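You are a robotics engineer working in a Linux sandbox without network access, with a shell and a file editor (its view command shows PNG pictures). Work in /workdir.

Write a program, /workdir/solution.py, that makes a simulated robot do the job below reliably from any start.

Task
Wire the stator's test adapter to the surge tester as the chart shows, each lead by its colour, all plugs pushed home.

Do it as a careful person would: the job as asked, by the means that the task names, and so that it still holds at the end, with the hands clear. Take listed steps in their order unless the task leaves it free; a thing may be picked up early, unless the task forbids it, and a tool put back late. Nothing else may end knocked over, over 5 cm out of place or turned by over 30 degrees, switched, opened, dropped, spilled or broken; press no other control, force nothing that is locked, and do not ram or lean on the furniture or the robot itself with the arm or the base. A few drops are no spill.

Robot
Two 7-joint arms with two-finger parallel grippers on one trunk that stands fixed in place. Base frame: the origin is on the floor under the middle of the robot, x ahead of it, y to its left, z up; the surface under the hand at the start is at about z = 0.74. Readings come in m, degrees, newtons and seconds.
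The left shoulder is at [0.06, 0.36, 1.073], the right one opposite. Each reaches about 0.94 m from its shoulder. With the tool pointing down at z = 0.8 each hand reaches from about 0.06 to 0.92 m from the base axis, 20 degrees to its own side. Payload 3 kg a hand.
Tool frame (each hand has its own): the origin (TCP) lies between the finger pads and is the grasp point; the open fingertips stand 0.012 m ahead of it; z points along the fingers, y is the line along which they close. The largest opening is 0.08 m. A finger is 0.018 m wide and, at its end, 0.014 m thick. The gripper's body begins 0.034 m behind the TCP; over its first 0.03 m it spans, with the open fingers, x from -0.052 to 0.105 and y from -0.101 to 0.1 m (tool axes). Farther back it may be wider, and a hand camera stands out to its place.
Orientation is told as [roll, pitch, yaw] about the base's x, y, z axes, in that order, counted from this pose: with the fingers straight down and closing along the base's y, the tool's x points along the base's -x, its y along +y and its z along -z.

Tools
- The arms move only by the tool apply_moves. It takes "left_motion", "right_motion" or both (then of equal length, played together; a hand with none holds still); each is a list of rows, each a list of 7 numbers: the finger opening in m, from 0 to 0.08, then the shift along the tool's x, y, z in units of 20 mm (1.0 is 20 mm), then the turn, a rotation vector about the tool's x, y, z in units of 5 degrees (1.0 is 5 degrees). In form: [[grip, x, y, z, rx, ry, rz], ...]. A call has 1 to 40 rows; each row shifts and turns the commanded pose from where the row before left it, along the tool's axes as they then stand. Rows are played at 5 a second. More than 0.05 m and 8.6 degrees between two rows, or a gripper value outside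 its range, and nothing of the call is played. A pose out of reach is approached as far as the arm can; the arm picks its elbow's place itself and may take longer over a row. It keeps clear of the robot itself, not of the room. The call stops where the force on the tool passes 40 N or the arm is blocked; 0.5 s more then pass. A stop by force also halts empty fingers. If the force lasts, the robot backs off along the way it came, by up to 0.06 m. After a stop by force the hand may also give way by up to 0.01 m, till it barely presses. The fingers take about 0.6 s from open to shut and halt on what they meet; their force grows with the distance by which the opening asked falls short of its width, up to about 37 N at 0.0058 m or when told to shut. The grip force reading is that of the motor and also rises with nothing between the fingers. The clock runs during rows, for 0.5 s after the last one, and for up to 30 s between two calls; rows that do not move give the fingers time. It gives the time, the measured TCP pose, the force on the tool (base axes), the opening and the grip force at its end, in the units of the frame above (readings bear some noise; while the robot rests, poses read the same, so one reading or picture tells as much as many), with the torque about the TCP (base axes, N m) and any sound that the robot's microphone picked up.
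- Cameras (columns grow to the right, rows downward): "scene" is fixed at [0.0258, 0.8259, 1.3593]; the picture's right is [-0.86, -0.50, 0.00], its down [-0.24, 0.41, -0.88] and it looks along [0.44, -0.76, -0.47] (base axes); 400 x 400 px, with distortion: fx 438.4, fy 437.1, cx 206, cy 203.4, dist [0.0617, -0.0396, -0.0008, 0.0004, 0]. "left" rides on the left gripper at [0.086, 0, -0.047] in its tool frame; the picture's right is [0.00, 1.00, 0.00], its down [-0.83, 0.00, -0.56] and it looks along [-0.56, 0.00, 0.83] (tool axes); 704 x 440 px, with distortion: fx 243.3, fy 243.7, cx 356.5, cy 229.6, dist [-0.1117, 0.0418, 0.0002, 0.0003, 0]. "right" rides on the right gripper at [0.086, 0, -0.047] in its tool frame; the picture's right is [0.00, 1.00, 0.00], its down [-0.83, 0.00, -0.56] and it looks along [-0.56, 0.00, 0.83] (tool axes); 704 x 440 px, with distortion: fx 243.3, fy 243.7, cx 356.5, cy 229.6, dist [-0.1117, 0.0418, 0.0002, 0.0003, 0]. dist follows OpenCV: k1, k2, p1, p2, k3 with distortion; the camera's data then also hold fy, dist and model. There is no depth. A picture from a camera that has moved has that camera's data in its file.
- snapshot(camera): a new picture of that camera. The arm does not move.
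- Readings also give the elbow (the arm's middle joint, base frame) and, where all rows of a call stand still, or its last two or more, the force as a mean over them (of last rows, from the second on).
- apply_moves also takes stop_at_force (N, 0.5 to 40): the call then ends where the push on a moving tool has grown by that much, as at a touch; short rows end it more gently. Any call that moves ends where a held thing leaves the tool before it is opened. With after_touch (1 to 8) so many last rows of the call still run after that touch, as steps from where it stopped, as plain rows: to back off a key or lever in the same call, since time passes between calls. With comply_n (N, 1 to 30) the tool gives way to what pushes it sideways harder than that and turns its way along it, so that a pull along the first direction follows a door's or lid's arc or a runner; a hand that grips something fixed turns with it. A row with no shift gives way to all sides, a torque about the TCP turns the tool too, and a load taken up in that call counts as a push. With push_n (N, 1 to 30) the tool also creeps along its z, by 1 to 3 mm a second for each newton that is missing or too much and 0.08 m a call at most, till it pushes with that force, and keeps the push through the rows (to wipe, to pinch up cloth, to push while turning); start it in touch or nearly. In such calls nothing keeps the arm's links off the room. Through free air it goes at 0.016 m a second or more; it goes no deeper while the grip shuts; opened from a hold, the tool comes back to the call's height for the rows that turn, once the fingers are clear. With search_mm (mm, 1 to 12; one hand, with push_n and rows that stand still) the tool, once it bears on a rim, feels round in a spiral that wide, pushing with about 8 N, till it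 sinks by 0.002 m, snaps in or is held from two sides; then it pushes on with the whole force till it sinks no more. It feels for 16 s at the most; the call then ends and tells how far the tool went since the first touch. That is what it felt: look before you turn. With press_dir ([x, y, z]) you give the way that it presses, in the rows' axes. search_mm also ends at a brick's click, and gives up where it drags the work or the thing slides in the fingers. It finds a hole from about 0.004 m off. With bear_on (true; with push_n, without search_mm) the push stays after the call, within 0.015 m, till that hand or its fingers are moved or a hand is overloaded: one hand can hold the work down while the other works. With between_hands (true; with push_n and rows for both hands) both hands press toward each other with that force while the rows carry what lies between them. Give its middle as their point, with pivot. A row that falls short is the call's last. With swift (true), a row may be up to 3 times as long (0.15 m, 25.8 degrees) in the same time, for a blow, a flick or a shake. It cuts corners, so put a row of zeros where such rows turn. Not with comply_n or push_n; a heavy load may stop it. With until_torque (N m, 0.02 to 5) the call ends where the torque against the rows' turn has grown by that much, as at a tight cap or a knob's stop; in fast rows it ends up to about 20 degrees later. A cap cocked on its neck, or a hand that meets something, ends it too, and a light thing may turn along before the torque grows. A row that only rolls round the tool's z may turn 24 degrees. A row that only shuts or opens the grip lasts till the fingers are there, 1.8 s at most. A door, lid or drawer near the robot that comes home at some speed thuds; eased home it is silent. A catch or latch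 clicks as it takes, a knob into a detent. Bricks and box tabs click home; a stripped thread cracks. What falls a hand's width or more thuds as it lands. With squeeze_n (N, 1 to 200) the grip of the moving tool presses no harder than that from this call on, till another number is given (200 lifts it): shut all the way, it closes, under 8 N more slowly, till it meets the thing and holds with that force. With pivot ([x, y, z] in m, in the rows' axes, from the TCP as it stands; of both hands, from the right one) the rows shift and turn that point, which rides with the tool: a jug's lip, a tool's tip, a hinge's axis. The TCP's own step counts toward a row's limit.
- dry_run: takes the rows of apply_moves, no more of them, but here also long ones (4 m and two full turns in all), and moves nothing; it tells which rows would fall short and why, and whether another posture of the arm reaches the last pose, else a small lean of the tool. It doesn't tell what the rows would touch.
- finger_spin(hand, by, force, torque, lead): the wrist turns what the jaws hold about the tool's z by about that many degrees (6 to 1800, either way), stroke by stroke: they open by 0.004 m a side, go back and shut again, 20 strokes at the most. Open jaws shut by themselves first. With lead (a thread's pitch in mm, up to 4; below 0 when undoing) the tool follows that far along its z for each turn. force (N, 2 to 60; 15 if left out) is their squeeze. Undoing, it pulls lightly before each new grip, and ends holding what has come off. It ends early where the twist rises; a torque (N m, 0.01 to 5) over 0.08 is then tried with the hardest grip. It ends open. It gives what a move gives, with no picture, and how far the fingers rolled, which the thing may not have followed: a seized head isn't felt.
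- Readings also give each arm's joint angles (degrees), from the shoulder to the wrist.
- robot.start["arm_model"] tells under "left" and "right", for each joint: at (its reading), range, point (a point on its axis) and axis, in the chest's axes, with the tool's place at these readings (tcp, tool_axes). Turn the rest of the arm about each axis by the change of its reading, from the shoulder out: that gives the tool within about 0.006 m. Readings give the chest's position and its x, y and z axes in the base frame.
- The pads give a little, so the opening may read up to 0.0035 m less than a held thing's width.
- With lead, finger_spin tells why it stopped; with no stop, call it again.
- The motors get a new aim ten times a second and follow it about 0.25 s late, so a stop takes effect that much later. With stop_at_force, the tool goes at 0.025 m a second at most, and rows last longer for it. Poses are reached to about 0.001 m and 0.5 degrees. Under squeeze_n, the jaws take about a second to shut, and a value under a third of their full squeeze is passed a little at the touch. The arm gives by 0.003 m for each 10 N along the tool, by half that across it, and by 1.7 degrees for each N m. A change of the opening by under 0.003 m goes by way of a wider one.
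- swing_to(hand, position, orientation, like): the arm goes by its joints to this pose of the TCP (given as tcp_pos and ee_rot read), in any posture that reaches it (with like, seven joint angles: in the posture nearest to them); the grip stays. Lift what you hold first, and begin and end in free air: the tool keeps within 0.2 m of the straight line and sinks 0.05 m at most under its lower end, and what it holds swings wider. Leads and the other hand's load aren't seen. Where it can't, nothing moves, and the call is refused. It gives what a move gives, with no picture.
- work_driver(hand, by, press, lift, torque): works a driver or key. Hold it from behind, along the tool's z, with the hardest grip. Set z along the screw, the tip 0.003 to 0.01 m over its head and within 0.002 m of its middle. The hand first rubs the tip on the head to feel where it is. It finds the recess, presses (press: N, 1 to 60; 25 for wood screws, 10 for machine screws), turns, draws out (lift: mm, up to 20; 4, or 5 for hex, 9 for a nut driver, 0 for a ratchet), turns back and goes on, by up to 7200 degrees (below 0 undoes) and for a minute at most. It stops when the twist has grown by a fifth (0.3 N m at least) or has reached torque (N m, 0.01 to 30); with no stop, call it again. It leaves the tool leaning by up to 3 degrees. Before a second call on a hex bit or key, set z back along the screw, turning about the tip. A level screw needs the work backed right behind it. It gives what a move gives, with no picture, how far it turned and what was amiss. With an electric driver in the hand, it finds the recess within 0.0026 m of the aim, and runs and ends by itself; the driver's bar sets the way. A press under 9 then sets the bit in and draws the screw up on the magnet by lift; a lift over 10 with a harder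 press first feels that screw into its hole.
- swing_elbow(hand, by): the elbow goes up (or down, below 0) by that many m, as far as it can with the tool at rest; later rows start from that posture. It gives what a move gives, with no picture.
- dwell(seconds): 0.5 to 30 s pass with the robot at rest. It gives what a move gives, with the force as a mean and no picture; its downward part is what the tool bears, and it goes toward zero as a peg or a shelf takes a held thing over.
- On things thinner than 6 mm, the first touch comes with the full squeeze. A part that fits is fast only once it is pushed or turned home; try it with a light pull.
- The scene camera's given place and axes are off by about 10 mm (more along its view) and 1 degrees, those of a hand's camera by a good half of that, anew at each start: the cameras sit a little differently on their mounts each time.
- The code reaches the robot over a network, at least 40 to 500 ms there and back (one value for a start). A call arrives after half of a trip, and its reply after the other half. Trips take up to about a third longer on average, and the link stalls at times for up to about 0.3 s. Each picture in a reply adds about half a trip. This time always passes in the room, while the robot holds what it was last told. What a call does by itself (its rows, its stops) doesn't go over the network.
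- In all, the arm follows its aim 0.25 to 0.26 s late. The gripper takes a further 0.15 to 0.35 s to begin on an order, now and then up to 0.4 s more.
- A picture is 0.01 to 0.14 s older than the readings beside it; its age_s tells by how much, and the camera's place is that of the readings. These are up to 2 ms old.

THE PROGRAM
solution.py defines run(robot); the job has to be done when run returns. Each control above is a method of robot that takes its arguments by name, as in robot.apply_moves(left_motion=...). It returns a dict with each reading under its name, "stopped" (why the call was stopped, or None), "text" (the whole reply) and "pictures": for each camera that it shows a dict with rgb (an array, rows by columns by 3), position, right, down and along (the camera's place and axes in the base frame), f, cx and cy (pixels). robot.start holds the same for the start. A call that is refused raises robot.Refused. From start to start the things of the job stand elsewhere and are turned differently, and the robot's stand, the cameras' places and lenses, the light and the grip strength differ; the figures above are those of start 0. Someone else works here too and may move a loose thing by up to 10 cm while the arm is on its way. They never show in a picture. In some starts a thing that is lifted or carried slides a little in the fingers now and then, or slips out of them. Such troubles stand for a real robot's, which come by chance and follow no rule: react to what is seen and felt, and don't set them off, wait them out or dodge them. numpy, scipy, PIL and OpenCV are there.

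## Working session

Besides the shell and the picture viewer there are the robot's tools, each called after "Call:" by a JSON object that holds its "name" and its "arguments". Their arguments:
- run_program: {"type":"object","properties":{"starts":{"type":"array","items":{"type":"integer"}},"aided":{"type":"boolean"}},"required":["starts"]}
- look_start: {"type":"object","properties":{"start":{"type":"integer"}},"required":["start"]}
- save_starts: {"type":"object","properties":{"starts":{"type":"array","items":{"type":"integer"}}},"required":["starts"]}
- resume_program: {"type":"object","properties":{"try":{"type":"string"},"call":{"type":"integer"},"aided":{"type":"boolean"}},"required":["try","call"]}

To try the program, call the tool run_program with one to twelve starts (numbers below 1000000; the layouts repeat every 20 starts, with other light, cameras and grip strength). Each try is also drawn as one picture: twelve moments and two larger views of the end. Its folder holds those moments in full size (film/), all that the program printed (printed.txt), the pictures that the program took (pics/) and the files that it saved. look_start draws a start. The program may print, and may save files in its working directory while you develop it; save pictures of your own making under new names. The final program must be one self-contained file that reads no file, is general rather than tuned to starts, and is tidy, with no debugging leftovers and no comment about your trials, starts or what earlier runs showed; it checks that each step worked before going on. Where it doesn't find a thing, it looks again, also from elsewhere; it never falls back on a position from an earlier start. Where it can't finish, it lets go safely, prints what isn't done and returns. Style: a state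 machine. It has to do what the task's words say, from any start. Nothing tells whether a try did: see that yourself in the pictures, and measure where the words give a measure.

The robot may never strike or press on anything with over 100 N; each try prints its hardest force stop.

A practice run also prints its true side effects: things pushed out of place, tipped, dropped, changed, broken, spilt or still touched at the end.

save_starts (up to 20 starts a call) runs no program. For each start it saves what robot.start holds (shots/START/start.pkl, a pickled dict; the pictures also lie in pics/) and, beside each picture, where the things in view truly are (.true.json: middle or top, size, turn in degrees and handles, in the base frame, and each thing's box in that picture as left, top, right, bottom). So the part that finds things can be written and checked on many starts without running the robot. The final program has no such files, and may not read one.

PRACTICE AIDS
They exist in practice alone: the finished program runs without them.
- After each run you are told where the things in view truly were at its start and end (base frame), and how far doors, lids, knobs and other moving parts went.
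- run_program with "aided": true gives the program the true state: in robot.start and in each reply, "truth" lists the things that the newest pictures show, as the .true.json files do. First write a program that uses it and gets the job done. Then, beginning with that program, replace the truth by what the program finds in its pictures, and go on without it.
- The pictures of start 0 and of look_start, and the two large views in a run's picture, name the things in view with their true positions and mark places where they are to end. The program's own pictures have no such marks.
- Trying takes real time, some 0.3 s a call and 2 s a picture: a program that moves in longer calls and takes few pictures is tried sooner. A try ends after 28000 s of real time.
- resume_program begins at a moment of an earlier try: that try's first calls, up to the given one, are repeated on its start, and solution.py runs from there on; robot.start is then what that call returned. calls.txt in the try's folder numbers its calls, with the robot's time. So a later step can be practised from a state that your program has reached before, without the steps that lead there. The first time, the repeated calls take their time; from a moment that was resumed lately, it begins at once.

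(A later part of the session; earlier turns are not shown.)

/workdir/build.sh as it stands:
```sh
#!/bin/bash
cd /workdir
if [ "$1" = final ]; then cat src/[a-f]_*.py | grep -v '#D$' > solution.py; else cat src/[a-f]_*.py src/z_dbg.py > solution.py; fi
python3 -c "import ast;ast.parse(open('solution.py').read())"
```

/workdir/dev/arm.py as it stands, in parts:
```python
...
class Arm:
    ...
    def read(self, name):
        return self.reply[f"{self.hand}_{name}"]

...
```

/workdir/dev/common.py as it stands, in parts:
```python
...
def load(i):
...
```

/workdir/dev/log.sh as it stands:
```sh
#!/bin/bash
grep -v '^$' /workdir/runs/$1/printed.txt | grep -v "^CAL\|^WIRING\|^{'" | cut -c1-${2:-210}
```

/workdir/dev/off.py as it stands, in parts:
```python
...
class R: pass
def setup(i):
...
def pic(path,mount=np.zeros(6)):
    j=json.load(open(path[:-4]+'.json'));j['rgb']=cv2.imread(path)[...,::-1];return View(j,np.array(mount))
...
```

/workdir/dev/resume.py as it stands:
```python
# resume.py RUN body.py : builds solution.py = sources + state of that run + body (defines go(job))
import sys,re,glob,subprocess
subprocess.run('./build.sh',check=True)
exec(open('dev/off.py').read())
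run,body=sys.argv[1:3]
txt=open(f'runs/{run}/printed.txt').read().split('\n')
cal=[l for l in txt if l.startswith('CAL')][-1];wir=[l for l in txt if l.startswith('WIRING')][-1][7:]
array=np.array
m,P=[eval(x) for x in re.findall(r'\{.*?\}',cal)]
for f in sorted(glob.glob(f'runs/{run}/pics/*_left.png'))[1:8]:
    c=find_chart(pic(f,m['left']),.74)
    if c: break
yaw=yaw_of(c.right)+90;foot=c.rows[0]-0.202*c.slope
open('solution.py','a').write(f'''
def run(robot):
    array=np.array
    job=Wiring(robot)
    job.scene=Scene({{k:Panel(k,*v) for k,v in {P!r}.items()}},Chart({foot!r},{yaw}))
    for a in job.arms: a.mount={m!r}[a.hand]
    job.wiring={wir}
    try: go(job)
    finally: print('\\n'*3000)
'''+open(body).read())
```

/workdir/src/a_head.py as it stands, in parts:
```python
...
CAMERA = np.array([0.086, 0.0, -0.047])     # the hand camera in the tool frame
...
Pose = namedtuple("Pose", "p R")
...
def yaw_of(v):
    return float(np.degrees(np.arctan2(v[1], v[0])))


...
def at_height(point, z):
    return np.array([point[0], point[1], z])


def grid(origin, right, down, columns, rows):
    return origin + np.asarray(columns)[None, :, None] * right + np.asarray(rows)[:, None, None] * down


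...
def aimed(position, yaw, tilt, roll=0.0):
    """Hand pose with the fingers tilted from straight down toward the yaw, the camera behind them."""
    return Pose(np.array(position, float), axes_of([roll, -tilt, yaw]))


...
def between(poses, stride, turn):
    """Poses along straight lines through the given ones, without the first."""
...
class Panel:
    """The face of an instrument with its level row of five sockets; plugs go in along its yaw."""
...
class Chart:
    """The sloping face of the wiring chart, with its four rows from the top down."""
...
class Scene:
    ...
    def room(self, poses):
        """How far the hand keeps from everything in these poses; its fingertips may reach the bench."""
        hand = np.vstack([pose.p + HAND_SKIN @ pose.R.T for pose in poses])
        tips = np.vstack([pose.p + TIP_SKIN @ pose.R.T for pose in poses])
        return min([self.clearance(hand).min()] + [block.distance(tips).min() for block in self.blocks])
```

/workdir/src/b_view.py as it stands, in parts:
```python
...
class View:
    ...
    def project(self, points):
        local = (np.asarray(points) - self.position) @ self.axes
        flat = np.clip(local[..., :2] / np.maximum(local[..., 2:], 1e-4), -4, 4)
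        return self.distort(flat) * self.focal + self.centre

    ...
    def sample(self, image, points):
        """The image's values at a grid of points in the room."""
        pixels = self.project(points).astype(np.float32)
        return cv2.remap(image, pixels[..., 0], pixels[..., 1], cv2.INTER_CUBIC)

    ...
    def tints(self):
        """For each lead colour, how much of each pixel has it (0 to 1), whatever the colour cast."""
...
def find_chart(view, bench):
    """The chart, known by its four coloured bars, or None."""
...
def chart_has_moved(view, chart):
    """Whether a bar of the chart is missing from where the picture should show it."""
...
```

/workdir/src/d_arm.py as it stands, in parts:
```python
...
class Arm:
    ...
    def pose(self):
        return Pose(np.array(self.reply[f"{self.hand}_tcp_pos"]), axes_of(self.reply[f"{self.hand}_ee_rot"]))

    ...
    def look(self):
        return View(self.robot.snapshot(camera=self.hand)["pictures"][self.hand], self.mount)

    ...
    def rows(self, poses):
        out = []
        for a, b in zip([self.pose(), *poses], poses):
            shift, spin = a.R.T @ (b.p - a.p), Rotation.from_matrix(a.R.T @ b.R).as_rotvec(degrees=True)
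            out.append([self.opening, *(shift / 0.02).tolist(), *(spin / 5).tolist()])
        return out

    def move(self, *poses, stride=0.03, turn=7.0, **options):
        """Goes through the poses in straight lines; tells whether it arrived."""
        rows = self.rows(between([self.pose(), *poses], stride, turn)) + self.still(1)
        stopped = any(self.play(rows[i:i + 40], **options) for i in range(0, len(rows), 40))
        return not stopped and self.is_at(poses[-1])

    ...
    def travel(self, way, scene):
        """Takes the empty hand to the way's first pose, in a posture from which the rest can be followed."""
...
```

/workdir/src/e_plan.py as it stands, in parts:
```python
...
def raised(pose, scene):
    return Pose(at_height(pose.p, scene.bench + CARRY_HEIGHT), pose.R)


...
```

```bash
cd /workdir && cat > dev/cm.py <<'E'
exec(open('dev/off.py').read())
import re,sys
array=np.array
for run in sys.argv[1:]:
    txt=open(f'runs/{run}/printed.txt').read().split('\n')
    m,P=[eval(x) for x in re.findall(r'\{.*?\}',[l for l in txt if l.startswith('CAL')][-1])]
    P={k:Panel(k,*v) for k,v in P.items()}
    pics=sorted(glob.glob(f'runs/{run}/pics/*_left.png'))[1:]
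    for f in pics[:8]:
        c=find_chart(pic(f,m['left']),P['tester'].centre[2]-.05)
        if c: break
    place=P['tester'].centre-0.17*P['tester'].inward-0.08*P['tester'].right
    cam=aimed(at_height(place,0.74+0.28),0,-10);cam=cam.p+cam.R@CAMERA
    vs=[pic(f,m['left']) for f in pics if np.linalg.norm(json.load(open(f[:-4]+'.json'))['position']-cam)<0.012]
    yaw=yaw_of(c.right)+90;foot=c.rows[0]-0.202*c.slope
    print(run,foot,yaw,[int(chart_has_moved(v,c)) for v in vs],[int(chart_has_moved(vs[0],Chart(foot+[dx,dy,0],yaw,c.colours))) for dx,dy in((.01,0),(.02,0),(.04,0),(-.02,0),(0,.02),(0,.04),(0,-.04))])
    for col,row in zip(c.colours[2:],c.rows[2:]):
        band = grid(row, c.right, c.slope, np.arange(-0.06, 0.06, 0.004), np.arange(-0.016, 0.016, 0.002))
        t=vs[0].sample(vs[0].tints[col],band);print('  ',col,t.argmax(axis=0)[[3,15,27]],np.round(t.max(axis=0)[::3],1))
E
python3 dev/cm.py 010_start27 011_start21 011_start24 011_start30 011_start31; python3 - <<'E'
exec(open('/workdir/dev/off.py').read())
J,V=setup(3);print(V['l_over'].position, J.scene.chart.rows[3], V['l_over'].project(J.scene.chart.bars[2:]))
cv2.imwrite('/tmp/a.png',V['l_over'].rgb[...,::-1])
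E
```

```text
010_start27 [0.633  0.3268 0.7402] 6.894297003149177 [0, 0, 0, 0, 0, 0, 0, 0, 0, 0] [0, 0, 1, 0, 0, 1, 1]
   blue [8 8 8] [1. 1. 1. 1. 1. 1. 1. 1. 1. 1.]
   green [8 8 8] [1.  1.  1.  1.  0.9 0.9 1.  1.  0.9 1. ]
011_start21 [0.6873 0.4188 0.7403] -2.604318771193917 [0, 0, 0, 0, 0, 0, 0, 0, 0, 0, 0, 0] [0, 0, 1, 0, 0, 1, 1]
   blue [8 8 8] [1. 1. 1. 1. 1. 1. 1. 1. 1. 1.]
   green [8 8 8] [1.1 1.  1.1 1.1 1.1 1.  1.1 1.1 1.1 1. ]
011_start24 [0.5466 0.2596 0.7404] 21.40240733325433 [0, 0, 0, 0, 0, 0, 0, 0, 0, 0, 0] [0, 0, 1, 0, 0, 1, 1]
   blue [10 10  8] [1.  1.1 1.  1.1 1.  1.  1.1 1.  1.  1. ]
   green [10 10  9] [1.  1.  1.  1.1 1.  1.  1.  1.  1.  1. ]
011_start30 [0.7243 0.3865 0.7403] 17.741978524293373 [0, 0, 0, 0, 0, 0, 0, 0, 0, 0, 0, 0, 0, 0, 0, 0, 0, 0, 0, 0] [0, 0, 1, 0, 0, 1, 1]
   blue [8 9 9] [1.  1.  1.1 1.  1.  1.  1.1 1.  1.  1.1]
   green [8 8 8] [1.  1.1 1.  1.  1.1 1.1 1.  1.  1.1 1. ]
011_start31 [0.5796 0.3654 0.7395] 23.24544720171653 [0, 0, 0, 0, 0, 0, 0, 0, 0, 0, 0, 0, 0, 0, 0, 0, 0, 0, 0, 0, 0, 0] [0, 0, 1, 0, 0, 1, 1]
   blue [9 8 8] [1. 1. 1. 1. 1. 1. 1. 1. 1. 1.]
   green [9 8 9] [1.  1.  1.  1.  1.  1.  1.  1.  1.1 1. ]
[0.3972 0.236  1.0423] [0.6204 0.3973 0.7817] [[[545.2506 346.7968]
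  [437.413  371.9925]]

 [[522.7148 307.695 ]
  [425.5855 332.0679]]]
```

```bash
cd /workdir && python3 - <<'E'
exec(open('/workdir/dev/off.py').read())
J,V=setup(3);v=V['l_over'];c=J.scene.chart;print(c.colours,J.scene.bench,c.rows)
im=v.rgb[...,::-1].copy()
for a in v.project(c.bars).reshape(-1,2): cv2.circle(im,tuple(a.astype(int)),3,(255,0,255),-1)
cv2.imwrite('/tmp/a.png',cv2.rotate(im,cv2.ROTATE_180))
E
```

```text
['red', 'yellow', 'blue', 'green'] 0.739564877566066 [[0.694  0.4199 0.9149]
 [0.6695 0.4124 0.8705]
 [0.6449 0.4049 0.8261]
 [0.6204 0.3973 0.7817]]
```

View /tmp/a.png

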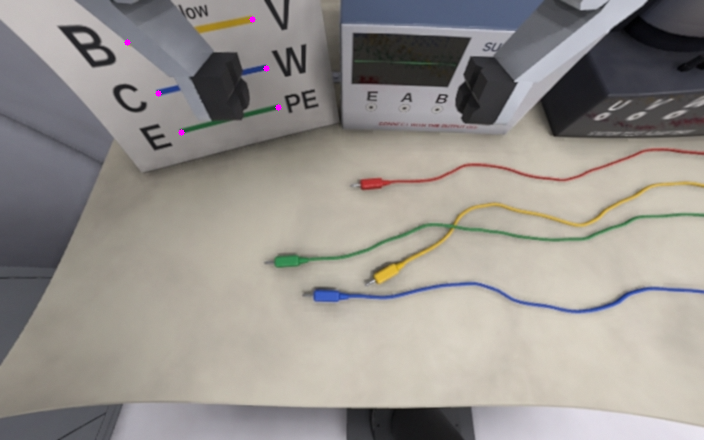

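Call:
{"name": "run_program", "arguments": {"starts": [30,31,37,39]}}

```text
start 30: the program ran to its end; ended at 674 s after 289 calls; force stops 0; side effects: none; picture: runs/016_start30/film.png
truly, at the start (base frame, m): red test lead middle [0.642, -0.149, 0.743]; red plug middle [0.673, 0.149, 0.746], turned 178.0 degrees; red plug middle [0.611, -0.446, 0.746], turned -86.0 degrees; yellow test lead middle [0.606, -0.006, 0.743]; yellow plug middle [0.571, 0.29, 0.746], turned -66.0 degrees; yellow plug middle [0.631, -0.3, 0.747], turned -91.0 degrees; blue test lead middle [0.505, -0.198, 0.743]; blue plug middle [0.434, 0.096, 0.746], turned -49.0 degrees; blue plug middle [0.547, -0.499, 0.746], turned 111.0 degrees; green test lead middle [0.483, -0.137, 0.742]; green plug middle [0.465, 0.218, 0.746], turned -111.0 degrees; green plug middle [0.502, -0.492, 0.746], turned 171.0 degrees
truly, at the end (base frame, m): red test lead middle [0.549, -0.072, 0.759]; red plug middle [0.672, 0.11, 0.79], turned 90.0 degrees; red plug middle [0.672, -0.175, 0.79], turned 54.0 degrees; yellow test lead middle [0.528, -0.064, 0.757]; yellow plug middle [0.672, 0.065, 0.79], turned -68.0 degrees; yellow plug middle [0.672, -0.22, 0.79], turned -172.0 degrees; blue test lead middle [0.534, -0.105, 0.758]; blue plug middle [0.672, 0.02, 0.79], turned 43.0 degrees; blue plug middle [0.672, -0.265, 0.79], turned 160.0 degrees; green test lead middle [0.537, -0.101, 0.762]; green plug middle [0.672, 0.155, 0.79], turned 80.0 degrees; green plug middle [0.672, -0.355, 0.79], turned -83.0 degrees

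start 31: the program ran to its end; ended at 981 s after 620 calls; force stops 0; side effects: none; picture: runs/016_start31/film.png
truly, at the start (base frame, m): red test lead middle [0.52, -0.114, 0.743]; red plug middle [0.56, 0.184, 0.746], turned -97.0 degrees; red plug middle [0.459, -0.407, 0.746], turned -130.0 degrees; yellow test lead middle [0.479, -0.05, 0.743]; yellow plug middle [0.389, 0.235, 0.746], turned 0.0 degrees; yellow plug middle [0.518, -0.339, 0.746], turned -16.0 degrees; blue test lead middle [0.367, -0.107, 0.743]; blue plug middle [0.318, 0.19, 0.746], turned 138.0 degrees; blue plug middle [0.419, -0.405, 0.746], turned -91.0 degrees; green test lead middle [0.435, -0.064, 0.743]; green plug middle [0.443, 0.292, 0.746], turned 176.0 degrees; green plug middle [0.382, -0.417, 0.746], turned 175.0 degrees; wiring chart middle [0.673, 0.405, 0.873], turned -66.0 degrees
truly, at the end (base frame, m): red test lead middle [0.444, -0.112, 0.743]; red plug middle [0.434, 0.187, 0.746], turned 29.0 degrees; red plug middle [0.443, -0.413, 0.746], turned -19.0 degrees; yellow test lead middle [0.426, -0.074, 0.759]; yellow plug middle [0.572, 0.065, 0.79], turned 52.0 degrees; yellow plug middle [0.572, -0.22, 0.79], turned -16.0 degrees; blue test lead middle [0.402, -0.143, 0.753]; blue plug middle [0.572, 0.02, 0.79], turned -33.0 degrees; blue plug middle [0.419, -0.412, 0.746], turned -152.0 degrees; green test lead middle [0.4, -0.061, 0.743]; green plug middle [0.443, 0.294, 0.746], turned -18.0 degrees; green plug middle [0.374, -0.416, 0.746], turned 1.0 degrees

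start 37: the program ran to its end; ended at 613 s after 248 calls; force stops 1, the hardest at 40 N; side effects: none; picture: runs/016_start37/film.png
truly, at the start (base frame, m): red test lead middle [0.653, -0.19, 0.743]; red plug middle [0.669, 0.112, 0.746], turned -170.0 degrees; red plug middle [0.631, -0.491, 0.746], turned -127.0 degrees; yellow test lead middle [0.602, -0.267, 0.743]; yellow plug middle [0.62, 0.035, 0.746], turned -165.0 degrees; yellow plug middle [0.579, -0.568, 0.746], turned -119.0 degrees; blue test lead middle [0.478, -0.191, 0.743]; blue plug middle [0.467, 0.098, 0.746], turned -67.0 degrees; blue plug middle [0.483, -0.476, 0.746], turned -37.0 degrees; green test lead middle [0.475, -0.245, 0.744]; green plug middle [0.42, 0.103, 0.746], turned -94.0 degrees; green plug middle [0.533, -0.593, 0.746], turned -170.0 degrees
truly, at the end (base frame, m): red test lead middle [0.54, -0.163, 0.759]; red plug middle [0.672, 0.01, 0.79], turned 75.0 degrees; red plug middle [0.672, -0.275, 0.79], turned -80.0 degrees; yellow test lead middle [0.526, -0.183, 0.761]; yellow plug middle [0.672, -0.035, 0.79], turned -73.0 degrees; yellow plug middle [0.672, -0.32, 0.79], turned -179.0 degrees; blue test lead middle [0.532, -0.195, 0.76]; blue plug middle [0.672, -0.08, 0.79], turned -57.0 degrees; blue plug middle [0.672, -0.365, 0.79], turned 113.0 degrees; green test lead middle [0.549, -0.211, 0.76]; green plug middle [0.672, 0.055, 0.79], turned 83.0 degrees; green plug middle [0.672, -0.455, 0.79], turned 116.0 degrees

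start 39: the program ran to its end; ended at 637 s after 234 calls; force stops 0; side effects: none; picture: runs/016_start39/film.png
truly, at the start (base frame, m): red test lead middle [0.559, -0.169, 0.743]; red plug middle [0.536, 0.131, 0.746], turned 131.0 degrees; red plug middle [0.58, -0.471, 0.746], turned 62.0 degrees; yellow test lead middle [0.497, -0.06, 0.743]; yellow plug middle [0.452, 0.238, 0.746], turned -153.0 degrees; yellow plug middle [0.536, -0.36, 0.746], turned -107.0 degrees; blue test lead middle [0.34, -0.164, 0.744]; blue plug middle [0.36, 0.134, 0.746], turned -10.0 degrees; blue plug middle [0.339, -0.463, 0.746], turned 164.0 degrees; green test lead middle [0.359, -0.088, 0.742]; green plug middle [0.416, 0.264, 0.746], turned 78.0 degrees; green plug middle [0.303, -0.438, 0.746], turned -146.0 degrees
truly, at the end (base frame, m): red test lead middle [0.428, -0.054, 0.759]; red plug middle [0.572, 0.11, 0.79], turned 25.0 degrees; red plug middle [0.572, -0.175, 0.79], turned -124.0 degrees; yellow test lead middle [0.424, -0.077, 0.762]; yellow plug middle [0.572, 0.065, 0.79], turned -74.0 degrees; yellow plug middle [0.572, -0.22, 0.79], turned 154.0 degrees; blue test lead middle [0.427, -0.108, 0.762]; blue plug middle [0.572, 0.02, 0.79], turned -52.0 degrees; blue plug middle [0.572, -0.265, 0.79], turned -179.0 degrees; green test lead middle [0.437, -0.097, 0.759]; green plug middle [0.572, 0.155, 0.79], turned -83.0 degrees; green plug middle [0.572, -0.355, 0.79], turned -170.0 degrees
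```

```bash
cd /workdir; dev/log.sh 016_start31 200 | head -70; dev/log.sh 016_start31 200 | tail -22
```

```text
SURVEY 1 72.8 y(0.517 -0.353 -96 0.01) r(0.562 0.196 80 0.01) g(0.381 -0.430 -91 0.01) g(0.442 0.304 90 0.01) b(0.421 -0.418 -78 0.02) r(0.455 -0.420 -106 0.02) y(0.385 0.247 108 0.02) b(0.316 0.202 1
    rt:0.71/0/0 ra:0.75/0/2 ya:0.76/0/0 yt:0.77/0/1 ba:0.88/0/3 bt:0.89/0/1 ga:1.27/0/3 gt:1.29/0/1
SWEEP left red tester [0.559  0.118  0.7562] [0.4343 0.1179 0.7552]
SURVEY 2 94.3 y(0.517 -0.352 -95 0.01) g(0.381 -0.430 -91 0.01) g(0.445 0.307 78 0.02) r(0.456 -0.419 -106 0.02) b(0.421 -0.418 -78 0.02) y(0.383 0.255 96 0.02) b(0.315 0.202 100 0.02) r(0.433 0.199 9
    ya:0.77/0/0 yt:0.78/0/1 ra:0.80/0/1 rt:0.88/31/1 ba:0.88/0/3 bt:0.89/0/1 ga:1.29/0/3 gt:1.31/0/1
SWEEP right yellow adapter [ 0.5324 -0.274   0.7562] [ 0.4346 -0.2741  0.7552]
SURVEY 3 124.6 r(0.454 -0.422 -64 0.01) g(0.381 -0.430 -91 0.01) g(0.445 0.307 78 0.01) y(0.432 -0.357 -93 0.01) b(0.422 -0.418 -78 0.02) y(0.383 0.256 96 0.02) r(0.432 0.200 97 0.02) b(0.316 0.202 10
    yt:0.83/0/1 bt:0.89/0/1 rt:0.97/46/1 ya:1.05/63/3 ba:1.07/47/3B ra:1.07/65/3B ga:1.29/0/3 gt:1.31/0/1
PICK left yellow tester 28
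    close y(0.384 0.256 96 0.01)
    shut l 139.3 [0.3866, 0.2278, 0.756] [0.1, -27.9, 96.3] F [-0.3, 0.7, 0.8] gap 0.0121  
    carried l 147.8 [0.5328, 0.0655, 0.798] [0.3, -28.0, 0.3] F [0.6, 0.1, 0.1] gap 0.0121  
    pushed short -0.4 l 154.4 [0.5568, 0.0651, 0.7996] [-0.3, -27.8, 0.1] F [-1.9, 0.9, -0.6] gap 0.0121 stopped in row 23 (left hand): FORCE ['heard: snap']
    OUT tester y -0.3
SURVEY 4 162.7 r(0.453 -0.422 -66 0.01) g(0.381 -0.430 -92 0.01) y(0.434 -0.356 -96 0.02) g(0.445 0.306 78 0.02) b(0.422 -0.418 -78 0.02) r(0.432 0.200 98 0.02) b(0.315 0.203 100 0.02)
    ya:0.89/59/3 bt:0.89/0/1 rt:0.98/50/1 ra:1.07/67/3B ba:1.08/49/3B ga:1.30/0/3B gt:1.32/0/1
PICK right yellow adapter 20
    close y(0.434 -0.357 -97 0.02)
    touched r 180.3 [0.4368, -0.3295, 0.7584] [0.0, -20.1, -96.7] F [0.0, 0.4, 0.8] gap 0.023 stopped in row 12 (right hand): FORCE 
    shut r 182.9 [0.4369, -0.3291, 0.7593] [0.0, -20.1, -97.2] F [0.3, -0.1, 0.1] gap 0.0118  
    carried r 190.6 [0.5324, -0.2201, 0.8013] [0.1, -19.9, 0.2] F [0.3, -0.1, 0.1] gap 0.0118  
    pushed short -1.6 r 197.6 [0.5581, -0.22, 0.8029] [0.0, -19.7, 0.0] F [-0.4, 0.3, -1.0] gap 0.0118 stopped in row 25 (right hand): FORCE ['heard: snap']
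    OUT adapter y -0.2
SURVEY 5 210.0 r(0.447 -0.425 -72 0.01) g(0.381 -0.429 -93 0.01) g(0.445 0.306 78 0.02) b(0.422 -0.415 -75 0.02) r(0.432 0.200 98 0.02) b(0.316 0.202 98 0.02)
    bt:0.92/0/1 rt:0.98/48/1 ra:1.07/90/3B ba:1.09/46/3B ga:1.31/2/3B gt:1.33/0/1
PICK right blue tester 28
    close b(0.316 0.202 98 0.01)
    shut r 227.3 [0.321, 0.1754, 0.7572] [-0.2, -27.8, 98.3] F [0.1, -1.0, -0.4] gap 0.0123  
    carried r 235.8 [0.5325, 0.0205, 0.8015] [0.3, -28.2, -0.1] F [-0.7, -0.6, 0.4] gap 0.0122  
    pushed short 4.5 r 241.7 [0.5519, 0.0197, 0.7991] [0.2, -27.4, -0.1] F [-0.7, 0.4, -0.5] gap 0.0122 stopped in row 20 (right hand): FORCE 
    OUT tester b 4.0
    OUT tester b 4.5
SURVEY 6 257.7 r(0.447 -0.425 -72 0.01) g(0.381 -0.430 -93 0.01) g(0.445 0.306 78 0.02) b(0.421 -0.425 -78 0.02) r(0.432 0.200 98 0.02)
PRESS left blue tester
    shut l 269.6 [0.5522, 0.0207, 0.7992] [-0.1, -28.1, 0.2] F [-0.4, -0.6, -0.3] gap 0.0122  
    pushed short -0.5 l 272.2 [0.5569, 0.02, 0.7995] [0.0, -27.9, 0.2] F [0.0, -0.2, 1.3] gap 0.0121 stopped in row 10 (left hand): FORCE ['heard: snap']
    OUT tester b -0.5
SURVEY 7 280.5 r(0.447 -0.425 -72 0.01) g(0.381 -0.430 -93 0.01) g(0.445 0.306 78 0.01) b(0.421 -0.425 -78 0.02) r(0.432 0.200 98 0.02)
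    ba:0.90/61/3BB rt:0.96/44/1 ra:1.07/80/3B ga:1.31/0/3B gt:1.33/0/1
DRAG right blue adapter [ 0.388  -0.415   0.7676] [ 0.356  -0.4135  0.7676]
    touched r 301.5 [0.3873, -0.4157, 0.768] [0.1, -27.8, -2.5] F [1.1, 0.6, 0.2] gap 0.0001 stopped in row 13 (right hand): FORCE 
   no view right [ 0.4145 -0.3452  1.0198]
SURVEY 8 312.9 g(0.445 0.306 78 0.02) r(0.432 0.200 98 0.02)
    rt:0.97/45/1 gt:1.32/0/1
PICK right red tester 28
Trouble in approach: no way to the plug
   no view right [ 0.4145 -0.3452  1.0198]
SURVEY 9 330.1 g(0.445 0.307 78 0.02) r(0.432 0.200 98 0.02)
    rt:1.10/41/1 gt:1.32/0/1
PICK right red tester 28
Trouble in approach: no way to the plug
   no view right [ 0.4145 -0.3452  1.0198]
SURVEY 10 347.2 g(0.445 0.306 78 0.02) r(0.432 0.200 98 0.02)
    rt:1.26/42/1 gt:1.32/0/1
PICK right red tester 28
Trouble in approach: no way to the plug
   no view right [ 0.4145 -0.3452  1.0198]
SURVEY 11 364.3 g(0.445 0.306 78 0.02) r(0.432 0.200 98 0.02)
    gt:1.32/0/1 rt:1.42/46/1
PICK left green tester 28
Trouble in approach: the idle arm did not get out of the way
   no view right [ 0.4145 -0.3452  1.0198]
SURVEY 12 371.7 g(0.445 0.306 78 0.02) r(0.432 0.200 98 0.02)
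    rt:1.39/39/1 gt:1.47/0/1
PICK right red tester 28
Trouble in approach: no way to the plug
   no view right [ 0.4145 -0.3452  1.0198]
SURVEY 13 388.8 g(0.444 0.306 78 0.02) r(0.432 0.200 98 0.02)
    gt:1.47/0/1 rt:1.56/44/1
PICK left green tester 28
PICK left green tester 28
Trouble in approach: the idle arm did not get out of the way
   no view right [ 0.4145 -0.3452  1.0198]
SURVEY 58 942.4 g(0.445 0.306 78 0.02) r(0.432 0.200 98 0.02)
    rt:4.88/47/1 gt:4.92/0/1
PICK right red tester 28
Trouble in approach: no way to the plug
   no view right [ 0.4145 -0.3452  1.0198]
SURVEY 59 959.8 g(0.445 0.307 78 0.02) r(0.432 0.200 98 0.02)
    gt:4.92/0/1 rt:5.03/47/1
PICK left green tester 28
Trouble in approach: the idle arm did not get out of the way
   no view right [ 0.4145 -0.3452  1.0198]
SURVEY 60 967.4 g(0.445 0.307 78 0.02) r(0.432 0.200 98 0.02)
    rt:5.00/41/1 gt:5.07/0/1
PICK right red tester 28
Trouble in approach: no way to the plug
Not done: the red lead is not plugged home at the tester.
Not done: the red lead is not plugged home at the adapter.
Not done: the green lead is not plugged home at the tester.
Not done: the green lead is not plugged home at the adapter.
Not done: the blue lead is not plugged home at the adapter.
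```

```bash
cd /workdir && awk '$2>280 && $2<320' runs/016_start31/calls.txt | tr '\n' ';'; for r in 30 37 39; do echo; echo == $r; dev/log.sh 016_start$r 170 | grep -v "^    close\|carried\|^    [a-z][at]:\| shut [lr]\|SURVEY\|pushed short -\?[01].*snap\|OUT [a-z]* . -\?0..$"; done
```

```text
125 280.5 s apply_moves;126 280.7 s snapshot;127 283.7 s apply_moves;128 283.8 s snapshot;129 289.2 s apply_moves;130 290.3 s apply_moves;131 292.7 s swing_to;132 296.7 s swing_to;133 298.1 s apply_moves;134 301.5 s apply_moves;135 304.9 s apply_moves;136 305.8 s apply_moves;137 306.7 s apply_moves;138 307.6 s apply_moves;139 308.5 s apply_moves;140 312.9 s apply_moves;141 313.0 s snapshot;142 318.1 s apply_moves;143 319.7 s apply_moves;
== 30
SWEEP right red tester [ 0.663  -0.056   0.7565] [ 0.5342 -0.0556  0.7554]
SWEEP right red tester [0.597  0.0719 0.7564] [0.5346 0.0721 0.7554]
    touched r 111.5 [0.5971, 0.0728, 0.7592] [-0.1, -30.1, -0.1] F [0.3, 0.0, 0.9] gap 0.0 stopped in row 10 (right hand): FORCE 
SWEEP right red adapter [ 0.625  -0.369   0.7564] [ 0.5331 -0.3687  0.7554]
PICK left yellow tester 28
Trouble in approach: no way to the plug
PICK right blue tester 28
DRAG right blue adapter [ 0.5069 -0.4898  0.7678] [ 0.4749 -0.4907  0.7678]
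    touched r 231.8 [0.507, -0.4866, 0.768] [-0.1, -27.8, 1.9] F [0.5, -0.3, 0.3] gap 0.0001 stopped in row 15 (right hand): FORCE 
DRAG right blue adapter [ 0.5376 -0.4393  0.7678] [ 0.5686 -0.4473  0.7678]
    touched r 261.7 [0.5396, -0.4376, 0.768] [-0.1, -28.1, 165.7] F [-1.3, 0.8, -0.8] gap 0.0001 stopped in row 13 (right hand): FORCE 
DRAG right blue adapter [ 0.5538 -0.443   0.7678] [ 0.5849 -0.4507  0.7678]
    touched r 293.6 [0.5546, -0.4433, 0.768] [0.1, -27.9, 166.0] F [-0.1, 0.0, 0.6] gap 0.0001 stopped in row 14 (right hand): FORCE 
PICK right blue adapter 20
PICK right red adapter 10
PICK left red tester 28
    touched l 419.1 [0.5598, 0.1144, 0.7586] [0.0, -28.0, 81.8] F [-0.3, -0.4, 1.4] gap 0.0233 stopped in row 14 (left hand): FORCE 
PICK right yellow adapter 20
    pushed short 2.3 r 480.0 [0.6545, -0.2198, 0.7997] [0.1, -20.2, -0.3] F [-1.6, -0.2, -0.8] gap 0.0124 stopped in row 20 (right hand): FORCE ['heard: snap']
PICK left yellow tester 28
    pushed short 5.7 l 525.5 [0.6509, 0.065, 0.798] [0.3, -27.8, -0.1] F [2.1, 0.3, -1.5] gap 0.0123 stopped in row 16 (left hand): FORCE 
    OUT tester y 3.4
    OUT tester y 3.4
PRESS left yellow tester
    pushed short -2.1 l 555.0 [0.6587, 0.0656, 0.8008] [0.0, -27.8, -0.3] F [-2.1, -1.8, 1.0] gap 0.0121 stopped in row 8 (left hand): FORCE ['heard: snap']
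PICK left green tester 28
    pushed short 2.2 l 597.6 [0.6547, 0.1547, 0.7994] [0.4, -27.9, -0.5] F [-0.4, -0.5, -0.2] gap 0.0119 stopped in row 19 (left hand): FORCE ['heard: snap']
PICK right green adapter 20
    touched r 625.7 [0.4768, -0.4245, 0.7545] [0.0, -20.0, -81.8] F [1.0, 0.4, -0.4] gap 0.0231 stopped in row 13 (right hand): FORCE 
    pushed short -2.1 r 644.1 [0.6585, -0.355, 0.7993] [0.0, -19.9, -0.4] F [-1.2, -0.8, -0.9] gap 0.0121 stopped in row 24 (right hand): FORCE ['heard: snap']
    OUT tester r 0.3 y 0.5 g 0.2 b -0.1
    OUT adapter r -0.0 y 0.1 g -0.3 b -0.5
All four leads are wired as the chart shows, with all eight plugs home.

== 37
   no view left [ 0.6058 -0.3905  0.9057]
SWEEP right red tester [ 0.665  -0.106   0.7567] [ 0.5345 -0.1059  0.7557]
Trouble in sweep: no way to the lead
SWEEP right red adapter [ 0.645  -0.424   0.7566] [ 0.5342 -0.4239  0.7557]
SWEEP left yellow tester [ 0.621  -0.032   0.7566] [ 0.5346 -0.0319  0.7557]
SWEEP left red tester [0.665  0.032  0.7567] [0.5347 0.0321 0.7557]
PICK right yellow adapter 20
    pushed short 13.1 r 188.1 [0.6433, -0.3209, 0.8012] [0.0, -19.8, 0.0] F [-2.6, 0.6, 1.1] gap 0.012 stopped in row 12 (right hand): FORCE ['stops so far: 1, the hardes
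    searched short 3.1 r 194.6 [0.6533, -0.3205, 0.7988] [0.0, -18.6, 0.6] F [0.0, 1.2, 0.1] gap 0.012 stopped in row 5 (right hand): it sank and bears again, or is held 
PICK right yellow tester 28
    touched r 227.6 [0.5207, 0.0382, 0.7587] [-0.1, -28.0, 113.1] F [1.1, -0.2, 2.9] gap 0.023 stopped in row 12 (right hand): FORCE ['stops so far: 1, the hardest at 40 
PICK right blue adapter 20
PICK right blue tester 28
    pushed short -2.6 r 343.7 [0.6591, -0.0802, 0.8003] [0.2, -27.8, 0.0] F [-11.5, -0.4, 1.6] gap 0.0123  ['heard: snap', 'stops so far: 1, the hardest at 40 N']
PICK right red tester 28
    pushed short -3.0 r 393.5 [0.6596, 0.01, 0.8028] [-0.7, -27.5, 0.0] F [-12.3, -4.6, 1.6] gap 0.012  ['heard: snap', 'stops so far: 1, the hardest at 40 N']
PICK right red adapter 20
PICK right green tester 28
PICK right green adapter 20
    pushed short 13.4 r 540.1 [0.643, -0.4539, 0.8003] [0.0, -19.5, 0.1] F [-2.4, 0.5, 0.3] gap 0.0121 stopped in row 12 (right hand): FORCE ['stops so far: 1, the hardes
    searched short 4.7 r 548.0 [0.6517, -0.4549, 0.7981] [-0.2, -19.1, -0.2] F [-1.5, 0.2, 0.4] gap 0.0121 stopped in row 5 (right hand): it sank and bears again, or is h
    pushed short 4.0 r 549.9 [0.6524, -0.4549, 0.7981] [-0.2, -19.0, -0.2] F [0.6, -0.2, 0.6] gap 0.0121 stopped in row 6 (right hand): FORCE ['stops so far: 1, the harde
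    OUT adapter g 3.6
    OUT adapter g 4.0
PRESS right green adapter
    OUT tester r -0.2 y -0.1 g -0.2 b -0.6
    OUT adapter r -0.5 y 0.1 g -0.5 b -0.7
All four leads are wired as the chart shows, with all eight plugs home.

== 39
SWEEP right red tester [0.5575 0.064  0.7566] [0.4347 0.0643 0.7556]
SWEEP right red adapter [ 0.565  -0.272   0.7567] [ 0.4337 -0.2717  0.7556]
    touched r 131.7 [0.5644, -0.2706, 0.7589] [-0.1, -33.8, -0.1] F [-0.8, 0.3, 1.3] gap 0.0 stopped in row 10 (right hand): FORCE 
    held up r 138.0 [0.4452, -0.2729, 0.7572] [-0.4, -15.8, 0.2] F [-1.7, -0.6, 5.2] gap 0.0 stopped in row 27 (right hand): FORCE 
SWEEP right red adapter [ 0.517  -0.376   0.7566] [ 0.4335 -0.3758  0.7556]
    held up r 165.8 [0.4431, -0.3766, 0.7575] [0.1, -16.1, -0.3] F [-0.5, 0.9, 4.9] gap 0.0 stopped in row 17 (right hand): FORCE 
PICK left yellow tester 28
PICK right red tester 28
PICK right yellow adapter 20
    touched r 290.5 [0.4161, -0.339, 0.7585] [0.0, -19.9, -79.6] F [-0.1, 0.6, 1.1] gap 0.023 stopped in row 13 (right hand): FORCE 
    pushed short 2.4 r 308.7 [0.5548, -0.2202, 0.8021] [-0.2, -19.6, 0.1] F [-0.5, -0.3, 0.9] gap 0.0119 stopped in row 22 (right hand): FORCE ['heard: snap']
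PICK left blue tester 28
DRAG right blue adapter [ 0.3336 -0.4503  0.768 ] [ 0.3656 -0.4491  0.768 ]
    touched r 391.0 [0.3341, -0.4506, 0.7681] [-0.4, -27.8, -177.7] F [1.2, -0.8, 0.7] gap 0.0 stopped in row 12 (right hand): FORCE 
PICK right blue adapter 28
    pushed short 2.8 r 445.1 [0.5543, -0.2648, 0.7991] [-0.3, -27.7, 0.2] F [-0.9, 0.5, 0.4] gap 0.0121 stopped in row 16 (right hand): FORCE ['heard: snap']
PICK right red adapter 20
    pushed short 2.1 r 495.8 [0.5552, -0.1746, 0.8003] [-0.4, -19.5, 0.1] F [-0.6, -0.1, -3.2] gap 0.012 stopped in row 18 (right hand): FORCE ['heard: snap']
PICK right green adapter 28
PICK right green tester 28
    OUT tester r 0.4 y 0.2 g 0.2 b -0.1
    OUT adapter r 0.3 y 0.5 g 0.1 b 0.1
All four leads are wired as the chart shows, with all eight plugs home.
```

```bash
cd /workdir && cat > /tmp/e1.py <<'E'
def go(J):
    arm=J.right;arm.opening=0.0
    print(robot_text(arm))
    for k in range(2):
        g=raised(arm.pose(),J.scene)
        print(J.robot.dry_run(right_motion=arm.rows(between([arm.pose(),g],0.03,7)))['text'])
        print(arm.move(g));print(robot_text(arm))
    arm.look();J.robot.snapshot(camera='scene')
    print(J.robot.swing_elbow(hand='right',by=0.1)['text'])
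def robot_text(a): return '\n'.join(l for l in a.reply['text'].split('\n') if not l.startswith(('left','chest')))
E
python3 dev/resume.py 016_start31 /tmp/e1.py
```

```text
(no output)
```

Call:
{"name": "resume_program", "arguments": {"try": "016_start31", "call": 135}}

```text
start 31: the program crashed; ended at 305 s after 0 calls; force stops 0; side effects: none; picture: runs/017_start31/film.png
truly, at the start (base frame, m): red test lead middle [0.52, -0.114, 0.743]; red plug middle [0.56, 0.184, 0.746], turned -97.0 degrees; red plug middle [0.459, -0.407, 0.746], turned -130.0 degrees; yellow test lead middle [0.479, -0.05, 0.743]; yellow plug middle [0.389, 0.235, 0.746], turned 0.0 degrees; yellow plug middle [0.518, -0.339, 0.746], turned -16.0 degrees; blue test lead middle [0.367, -0.107, 0.743]; blue plug middle [0.318, 0.19, 0.746], turned 138.0 degrees; blue plug middle [0.419, -0.405, 0.746], turned -91.0 degrees; green test lead middle [0.435, -0.064, 0.743]; green plug middle [0.443, 0.292, 0.746], turned 176.0 degrees; green plug middle [0.382, -0.417, 0.746], turned 175.0 degrees; wiring chart middle [0.673, 0.405, 0.873], turned -66.0 degrees
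truly, at the end (base frame, m): red test lead middle [0.444, -0.112, 0.743]; red plug middle [0.434, 0.187, 0.746], turned 29.0 degrees; red plug middle [0.443, -0.413, 0.746], turned -19.0 degrees; yellow test lead middle [0.426, -0.074, 0.759]; yellow plug middle [0.572, 0.065, 0.79], turned 52.0 degrees; yellow plug middle [0.572, -0.22, 0.79], turned -16.0 degrees; blue test lead middle [0.402, -0.143, 0.753]; blue plug middle [0.572, 0.02, 0.79], turned -33.0 degrees; blue plug middle [0.419, -0.412, 0.746], turned -152.0 degrees; green test lead middle [0.4, -0.061, 0.743]; green plug middle [0.443, 0.294, 0.746], turned -18.0 degrees; green plug middle [0.374, -0.416, 0.746], turned 1.0 degrees






















































































































































































































































































































































































































































































































































































































































































































































































































































































































































































































































































































































































































































































































































































































































































































































































































































































































































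



























































































































































































































































































Traceback (most recent call last):
  File "solution.py", line 1396, in run
    try: go(job)
         ~~^^^^^
  File "solution.py", line 1403, in go
    print(J.robot.dry_run(right_motion=arm.rows(between([arm.pose(),g],0.03,7)))['text'])
          ^^^^^^^
AttributeError: 'Wiring' object has no attribute 'robot'
```

```bash
cd /workdir && dev/log.sh 017_start31 400 | grep -v "^left\|^chest\|torque\|grip"
```

```text
clock: 304.9
right_tcp_pos: [0.3555, -0.4147, 0.7662]
right_ee_rot: [-0.1, -27.9, -2.4]
right_ft_force: [0.9, -0.2, -0.8]
right_finger_gap: 0.0001
right_joint angles: [72.8, -46.9, -121.3, 163.8, -151.8, 31.5, 91.9]
right_elbow: [0.0494, -0.6281, 1.2586]
right joints allow a turn about the tool's z of: [50.0, -330.0]
Traceback (most recent call last):
  File "solution.py", line 1396, in run
    try: go(job)
         ~~^^^^^
  File "solution.py", line 1403, in go
    print(J.robot.dry_run(right_motion=arm.rows(between([arm.pose(),g],0.03,7)))['text'])
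          ^^^^^^^
AttributeError: 'Wiring' object has no attribute 'robot'
```

```bash
cd /workdir && sed -i 's/J\.robot/arm.robot/g' /tmp/e1.py && python3 dev/resume.py 016_start31 /tmp/e1.py
```

```text
(no output)
```

Call:
{"name": "resume_program", "arguments": {"try": "016_start31", "call": 135}}

```text
start 31: the program ran to its end; ended at 309 s after 7 calls; force stops 0; side effects: none; picture: runs/018_start31/film.png
truly, at the start (base frame, m): red test lead middle [0.52, -0.114, 0.743]; red plug middle [0.56, 0.184, 0.746], turned -97.0 degrees; red plug middle [0.459, -0.407, 0.746], turned -130.0 degrees; yellow test lead middle [0.479, -0.05, 0.743]; yellow plug middle [0.389, 0.235, 0.746], turned 0.0 degrees; yellow plug middle [0.518, -0.339, 0.746], turned -16.0 degrees; blue test lead middle [0.367, -0.107, 0.743]; blue plug middle [0.318, 0.19, 0.746], turned 138.0 degrees; blue plug middle [0.419, -0.405, 0.746], turned -91.0 degrees; green test lead middle [0.435, -0.064, 0.743]; green plug middle [0.443, 0.292, 0.746], turned 176.0 degrees; green plug middle [0.382, -0.417, 0.746], turned 175.0 degrees; wiring chart middle [0.673, 0.405, 0.873], turned -66.0 degrees
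truly, at the end (base frame, m): red test lead middle [0.444, -0.112, 0.743]; red plug middle [0.434, 0.187, 0.746], turned 29.0 degrees; red plug middle [0.443, -0.413, 0.746], turned -19.0 degrees; yellow test lead middle [0.426, -0.074, 0.759]; yellow plug middle [0.572, 0.065, 0.79], turned 52.0 degrees; yellow plug middle [0.572, -0.22, 0.79], turned -16.0 degrees; blue test lead middle [0.402, -0.143, 0.753]; blue plug middle [0.572, 0.02, 0.79], turned -33.0 degrees; blue plug middle [0.419, -0.412, 0.746], turned -152.0 degrees; green test lead middle [0.4, -0.061, 0.743]; green plug middle [0.443, 0.294, 0.746], turned -18.0 degrees; green plug middle [0.374, -0.416, 0.746], turned 1.0 degrees
```

```bash
cd /workdir && dev/log.sh 018_start31 400 | grep -v "^left\|^chest\|torque\|grip"; ls runs/018_start31/pics runs/018_start31/film
```

```text
clock: 304.9
right_tcp_pos: [0.3555, -0.4147, 0.7662]
right_ee_rot: [-0.1, -27.9, -2.4]
right_ft_force: [0.9, -0.2, -0.8]
right_finger_gap: 0.0001
right_joint angles: [72.8, -46.9, -121.3, 163.8, -151.8, 31.5, 91.9]
right_elbow: [0.0494, -0.6281, 1.2586]
right joints allow a turn about the tool's z of: [50.0, -330.0]
right hand would fall short: row 1, 2, 3 (row 1: the arm would meet the robot's body; short by 0.01 m and 0.0 degrees; another posture of the arm reaches the last pose)
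False
clock: 305.9
right_tcp_pos: [0.3547, -0.4143, 0.7822]
right_ee_rot: [0.0, -27.8, -2.4]
right_ft_force: [-0.1, 0.4, -0.1]
right_finger_gap: 0.0001
right_joint angles: [69.7, -43.9, -117.0, 165.2, -148.9, 29.3, 91.3]
right_elbow: [0.0472, -0.6151, 1.2753]
right hand out of reach, approached as far as the arm can: row 1 (row 1: the arm would meet the robot's body; short by 0.01 m and 0.0 degrees)
right joints allow a turn about the tool's z of: [50.0, -330.0]
right hand would fall short: row 1, 2, 3 (row 1: the arm would meet the robot's body; short by 0.021 m and 0.0 degrees; another posture of the arm reaches the last pose)
False
clock: 307.0
right_tcp_pos: [0.3548, -0.4143, 0.7822]
right_ee_rot: [0.0, -27.9, -2.4]
right_ft_force: [0.2, 0.0, 0.0]
right_finger_gap: 0.0001
right_joint angles: [69.7, -44.0, -117.0, 165.2, -148.9, 29.3, 91.4]
right_elbow: [0.0445, -0.6179, 1.2738]
right hand out of reach, approached as far as the arm can: row 1 (row 1: the arm would meet the robot's body; short by 0.02 m and 0.0 degrees)
right joints allow a turn about the tool's z of: [50.0, -330.0]
clock: 308.8
right_tcp_pos: [0.3551, -0.4142, 0.7823]
right_ee_rot: [0.0, -27.9, -2.4]
right_ft_force: [0.3, 0.3, 0.9]
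right_finger_gap: 0.0001
right_joint angles: [82.5, -31.2, -118.8, 162.6, -157.6, 22.3, 114.5]
right_elbow: [0.1046, -0.5652, 1.3215]
right hand out of reach, approached as far as the arm can: row 1
runs/018_start31/film:
00_301s.png
01_301s.png
02_301s.png
03_307s.png
04_307s.png
05_307s.png
06_307s.png
07_307s.png
08_307s.png
09_309s.png
10_309s.png
11_309s.png

runs/018_start31/pics:
173_right.json
173_right.png
174_scene.json
174_scene.png
```

```bash
cd /workdir && dev/log.sh 016_start30 230 | grep -B4 -A2 "Trouble"; awk '$2>140 && $2<185' runs/016_start30/calls.txt | tr '\n' ';'; echo; dev/log.sh 016_start37 230 | grep -B4 -A2 "Trouble"; awk '$2>60 && $2<100' runs/016_start37/calls.txt | tr '\n' ';'; grep CAL runs/016_start37/printed.txt | cut -c150-; ls runs/016_start37/film
```

```text
SWEEP right red adapter [ 0.625  -0.369   0.7564] [ 0.5331 -0.3687  0.7554]
SURVEY 4 153.0 y(0.558 -0.308 -98 0.01) g(0.464 0.231 96 0.02) r(0.540 -0.456 -103 0.02) y(0.574 0.305 78 0.02) g(0.501 -0.505 -88 0.02) b(0.430 0.109 107 0.02) r(0.560 0.144 65 0.03) b(0.549 -0.511 -70 0.03)
    yt:0.81/0/1 bt:0.83/0/1 ya:0.86/22/3 ba:0.88/0/3 ra:1.00/40/3 rt:1.00/107/1 gt:1.32/0/1 ga:1.34/0/3
PICK left yellow tester 28
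Trouble in approach: no way to the plug
SURVEY 5 171.6 y(0.558 -0.308 -98 0.01) r(0.540 -0.456 -103 0.01) g(0.501 -0.505 -88 0.02) g(0.464 0.231 96 0.02) y(0.574 0.305 78 0.02) b(0.430 0.108 107 0.02) r(0.560 0.144 65 0.02) b(0.549 -0.511 -70 0.03)
    bt:0.83/0/1 ya:0.84/18/3 ba:0.88/0/3 yt:0.96/0/1 ra:1.00/41/3 rt:1.00/94/1 gt:1.32/0/1 ga:1.34/0/3
59 144.5 s apply_moves;60 146.0 s apply_moves;61 148.1 s apply_moves;62 148.3 s snapshot;63 153.0 s apply_moves;64 153.2 s snapshot;65 157.1 s apply_moves;66 158.8 s apply_moves;67 160.5 s swing_to;68 161.6 s apply_moves;69 162.9 s swing_to;70 164.1 s apply_moves;71 165.5 s swing_to;72 168.8 s apply_moves;73 169.0 s snapshot;74 171.6 s apply_moves;75 171.8 s snapshot;76 177.1 s apply_moves;77 181.4 s apply_moves;78 181.6 s snapshot;79 183.3 s apply_moves;
   no view left [ 0.6058 -0.3905  0.9057]
SURVEY 1 64.0 y(0.620 0.048 87 0.01) r(0.669 0.125 87 0.01) g(0.534 -0.606 -83 0.01) y(0.577 -0.580 -94 0.01) r(0.630 -0.503 -93 0.01) b(0.480 -0.488 -99 0.02) b(0.466 0.111 91 0.02) g(0.418 0.116 100 0.03)
    rt:0.68/0/0 ra:0.71/0/0 yt:0.72/0/0 ya:0.77/0/2 ba:0.86/0/3 bt:0.88/0/1 gt:1.34/0/1 ga:1.37/0/3
SWEEP right red tester [ 0.665  -0.106   0.7567] [ 0.5345 -0.1059  0.7557]
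Trouble in sweep: no way to the lead
SURVEY 2 86.0 r(0.669 0.124 87 0.01) y(0.620 0.047 87 0.01) g(0.534 -0.606 -83 0.01) y(0.577 -0.580 -95 0.01) r(0.630 -0.504 -94 0.01) b(0.481 -0.489 -99 0.02) b(0.466 0.111 91 0.02) g(0.417 0.116 100 0.02)
    ra:0.71/0/0 yt:0.72/0/0 ya:0.77/0/2 rt:0.83/0/0 ba:0.86/0/3 bt:0.88/0/1 gt:1.34/0/1 ga:1.37/0/3
31 64.0 s apply_moves;32 64.2 s snapshot;33 70.3 s apply_moves;34 74.1 s apply_moves;35 75.3 s apply_moves;36 76.7 s apply_moves;37 80.5 s apply_moves;38 80.7 s snapshot;39 86.0 s apply_moves;40 86.1 s snapshot;41 92.1 s apply_moves;42 94.7 s swing_to;43 96.6 s apply_moves;44 98.0 s apply_moves;array([ 0.0063,  0.0025, -0.0127,  0.0006, -0.0058, -0.0074]), 'right': array([ 0.0002, -0.0001,  0.0015, -0.0065, -0.0051,  0.0002])} {'tester': (array([ 0.6846, -0.035 ,  0.7902]), -0.055885635700423264), 'adapter': (array([ 0.6844, -0.3645,  0.7902]), -0.02795797810969404)} 0.0004181337257879405
00_0s.png
01_27s.png
02_54s.png
03_86s.png
04_115s.png
05_145s.png
06_188s.png
07_238s.png
08_304s.png
09_410s.png
10_521s.png
11_613s.png
```

```bash
cd /workdir && cat > /tmp/e1.py <<'E'
def go(J):
    arm=J.right;arm.opening=0.0
    print(robot_text(arm));arm.look()
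    now=arm.pose()
    g=Pose(np.array([0.665,-0.106,0.7567+0.017]),now.R)
    print('room',J.scene.room([now]),J.scene.room([g]))
    d=arm.robot.dry_run(right_motion=arm.rows(between([arm.pose(),g],0.03,7)));print({k:v for k,v in d.items() if k!='pictures'})
    print(arm.move(g,stride=0.003,stop_at_force=4));print(robot_text(arm))
    arm.look();arm.robot.snapshot(camera='scene')
    J.left.travel([aimed([0.55,0.2,0.88],-70,45)],J.scene);J.left.look()
def robot_text(a): return '\n'.join(l for l in a.reply['text'].split('\n') if not l.startswith(('left','chest')))
E
python3 dev/resume.py 016_start37 /tmp/e1.py
```

```text
(no output)
```

Call:
{"name": "resume_program", "arguments": {"try": "016_start37", "call": 34}}

```text
start 37: the program ran to its end; ended at 86 s after 7 calls; force stops 0; side effects: none; picture: runs/019_start37/film.png
truly, at the start (base frame, m): red test lead middle [0.653, -0.19, 0.743]; red plug middle [0.669, 0.112, 0.746], turned -170.0 degrees; red plug middle [0.631, -0.491, 0.746], turned -127.0 degrees; yellow test lead middle [0.602, -0.267, 0.743]; yellow plug middle [0.62, 0.035, 0.746], turned -165.0 degrees; yellow plug middle [0.579, -0.568, 0.746], turned -119.0 degrees; blue test lead middle [0.478, -0.191, 0.743]; blue plug middle [0.467, 0.098, 0.746], turned -67.0 degrees; blue plug middle [0.483, -0.476, 0.746], turned -37.0 degrees; green test lead middle [0.475, -0.245, 0.744]; green plug middle [0.42, 0.103, 0.746], turned -94.0 degrees; green plug middle [0.533, -0.593, 0.746], turned -170.0 degrees
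truly, at the end (base frame, m): red test lead middle [0.653, -0.19, 0.743]; red plug middle [0.669, 0.112, 0.746], turned -170.0 degrees; red plug middle [0.631, -0.491, 0.746], turned -127.0 degrees; yellow test lead middle [0.602, -0.267, 0.743]; yellow plug middle [0.62, 0.035, 0.746], turned -165.0 degrees; yellow plug middle [0.579, -0.568, 0.746], turned -119.0 degrees; blue test lead middle [0.478, -0.191, 0.743]; blue plug middle [0.467, 0.098, 0.746], turned -67.0 degrees; blue plug middle [0.483, -0.476, 0.746], turned -37.0 degrees; green test lead middle [0.475, -0.245, 0.744]; green plug middle [0.42, 0.103, 0.746], turned -94.0 degrees; green plug middle [0.533, -0.593, 0.746], turned -170.0 degrees; wiring chart middle [0.847, 0.301, 0.873], turned -77.0 degrees
```

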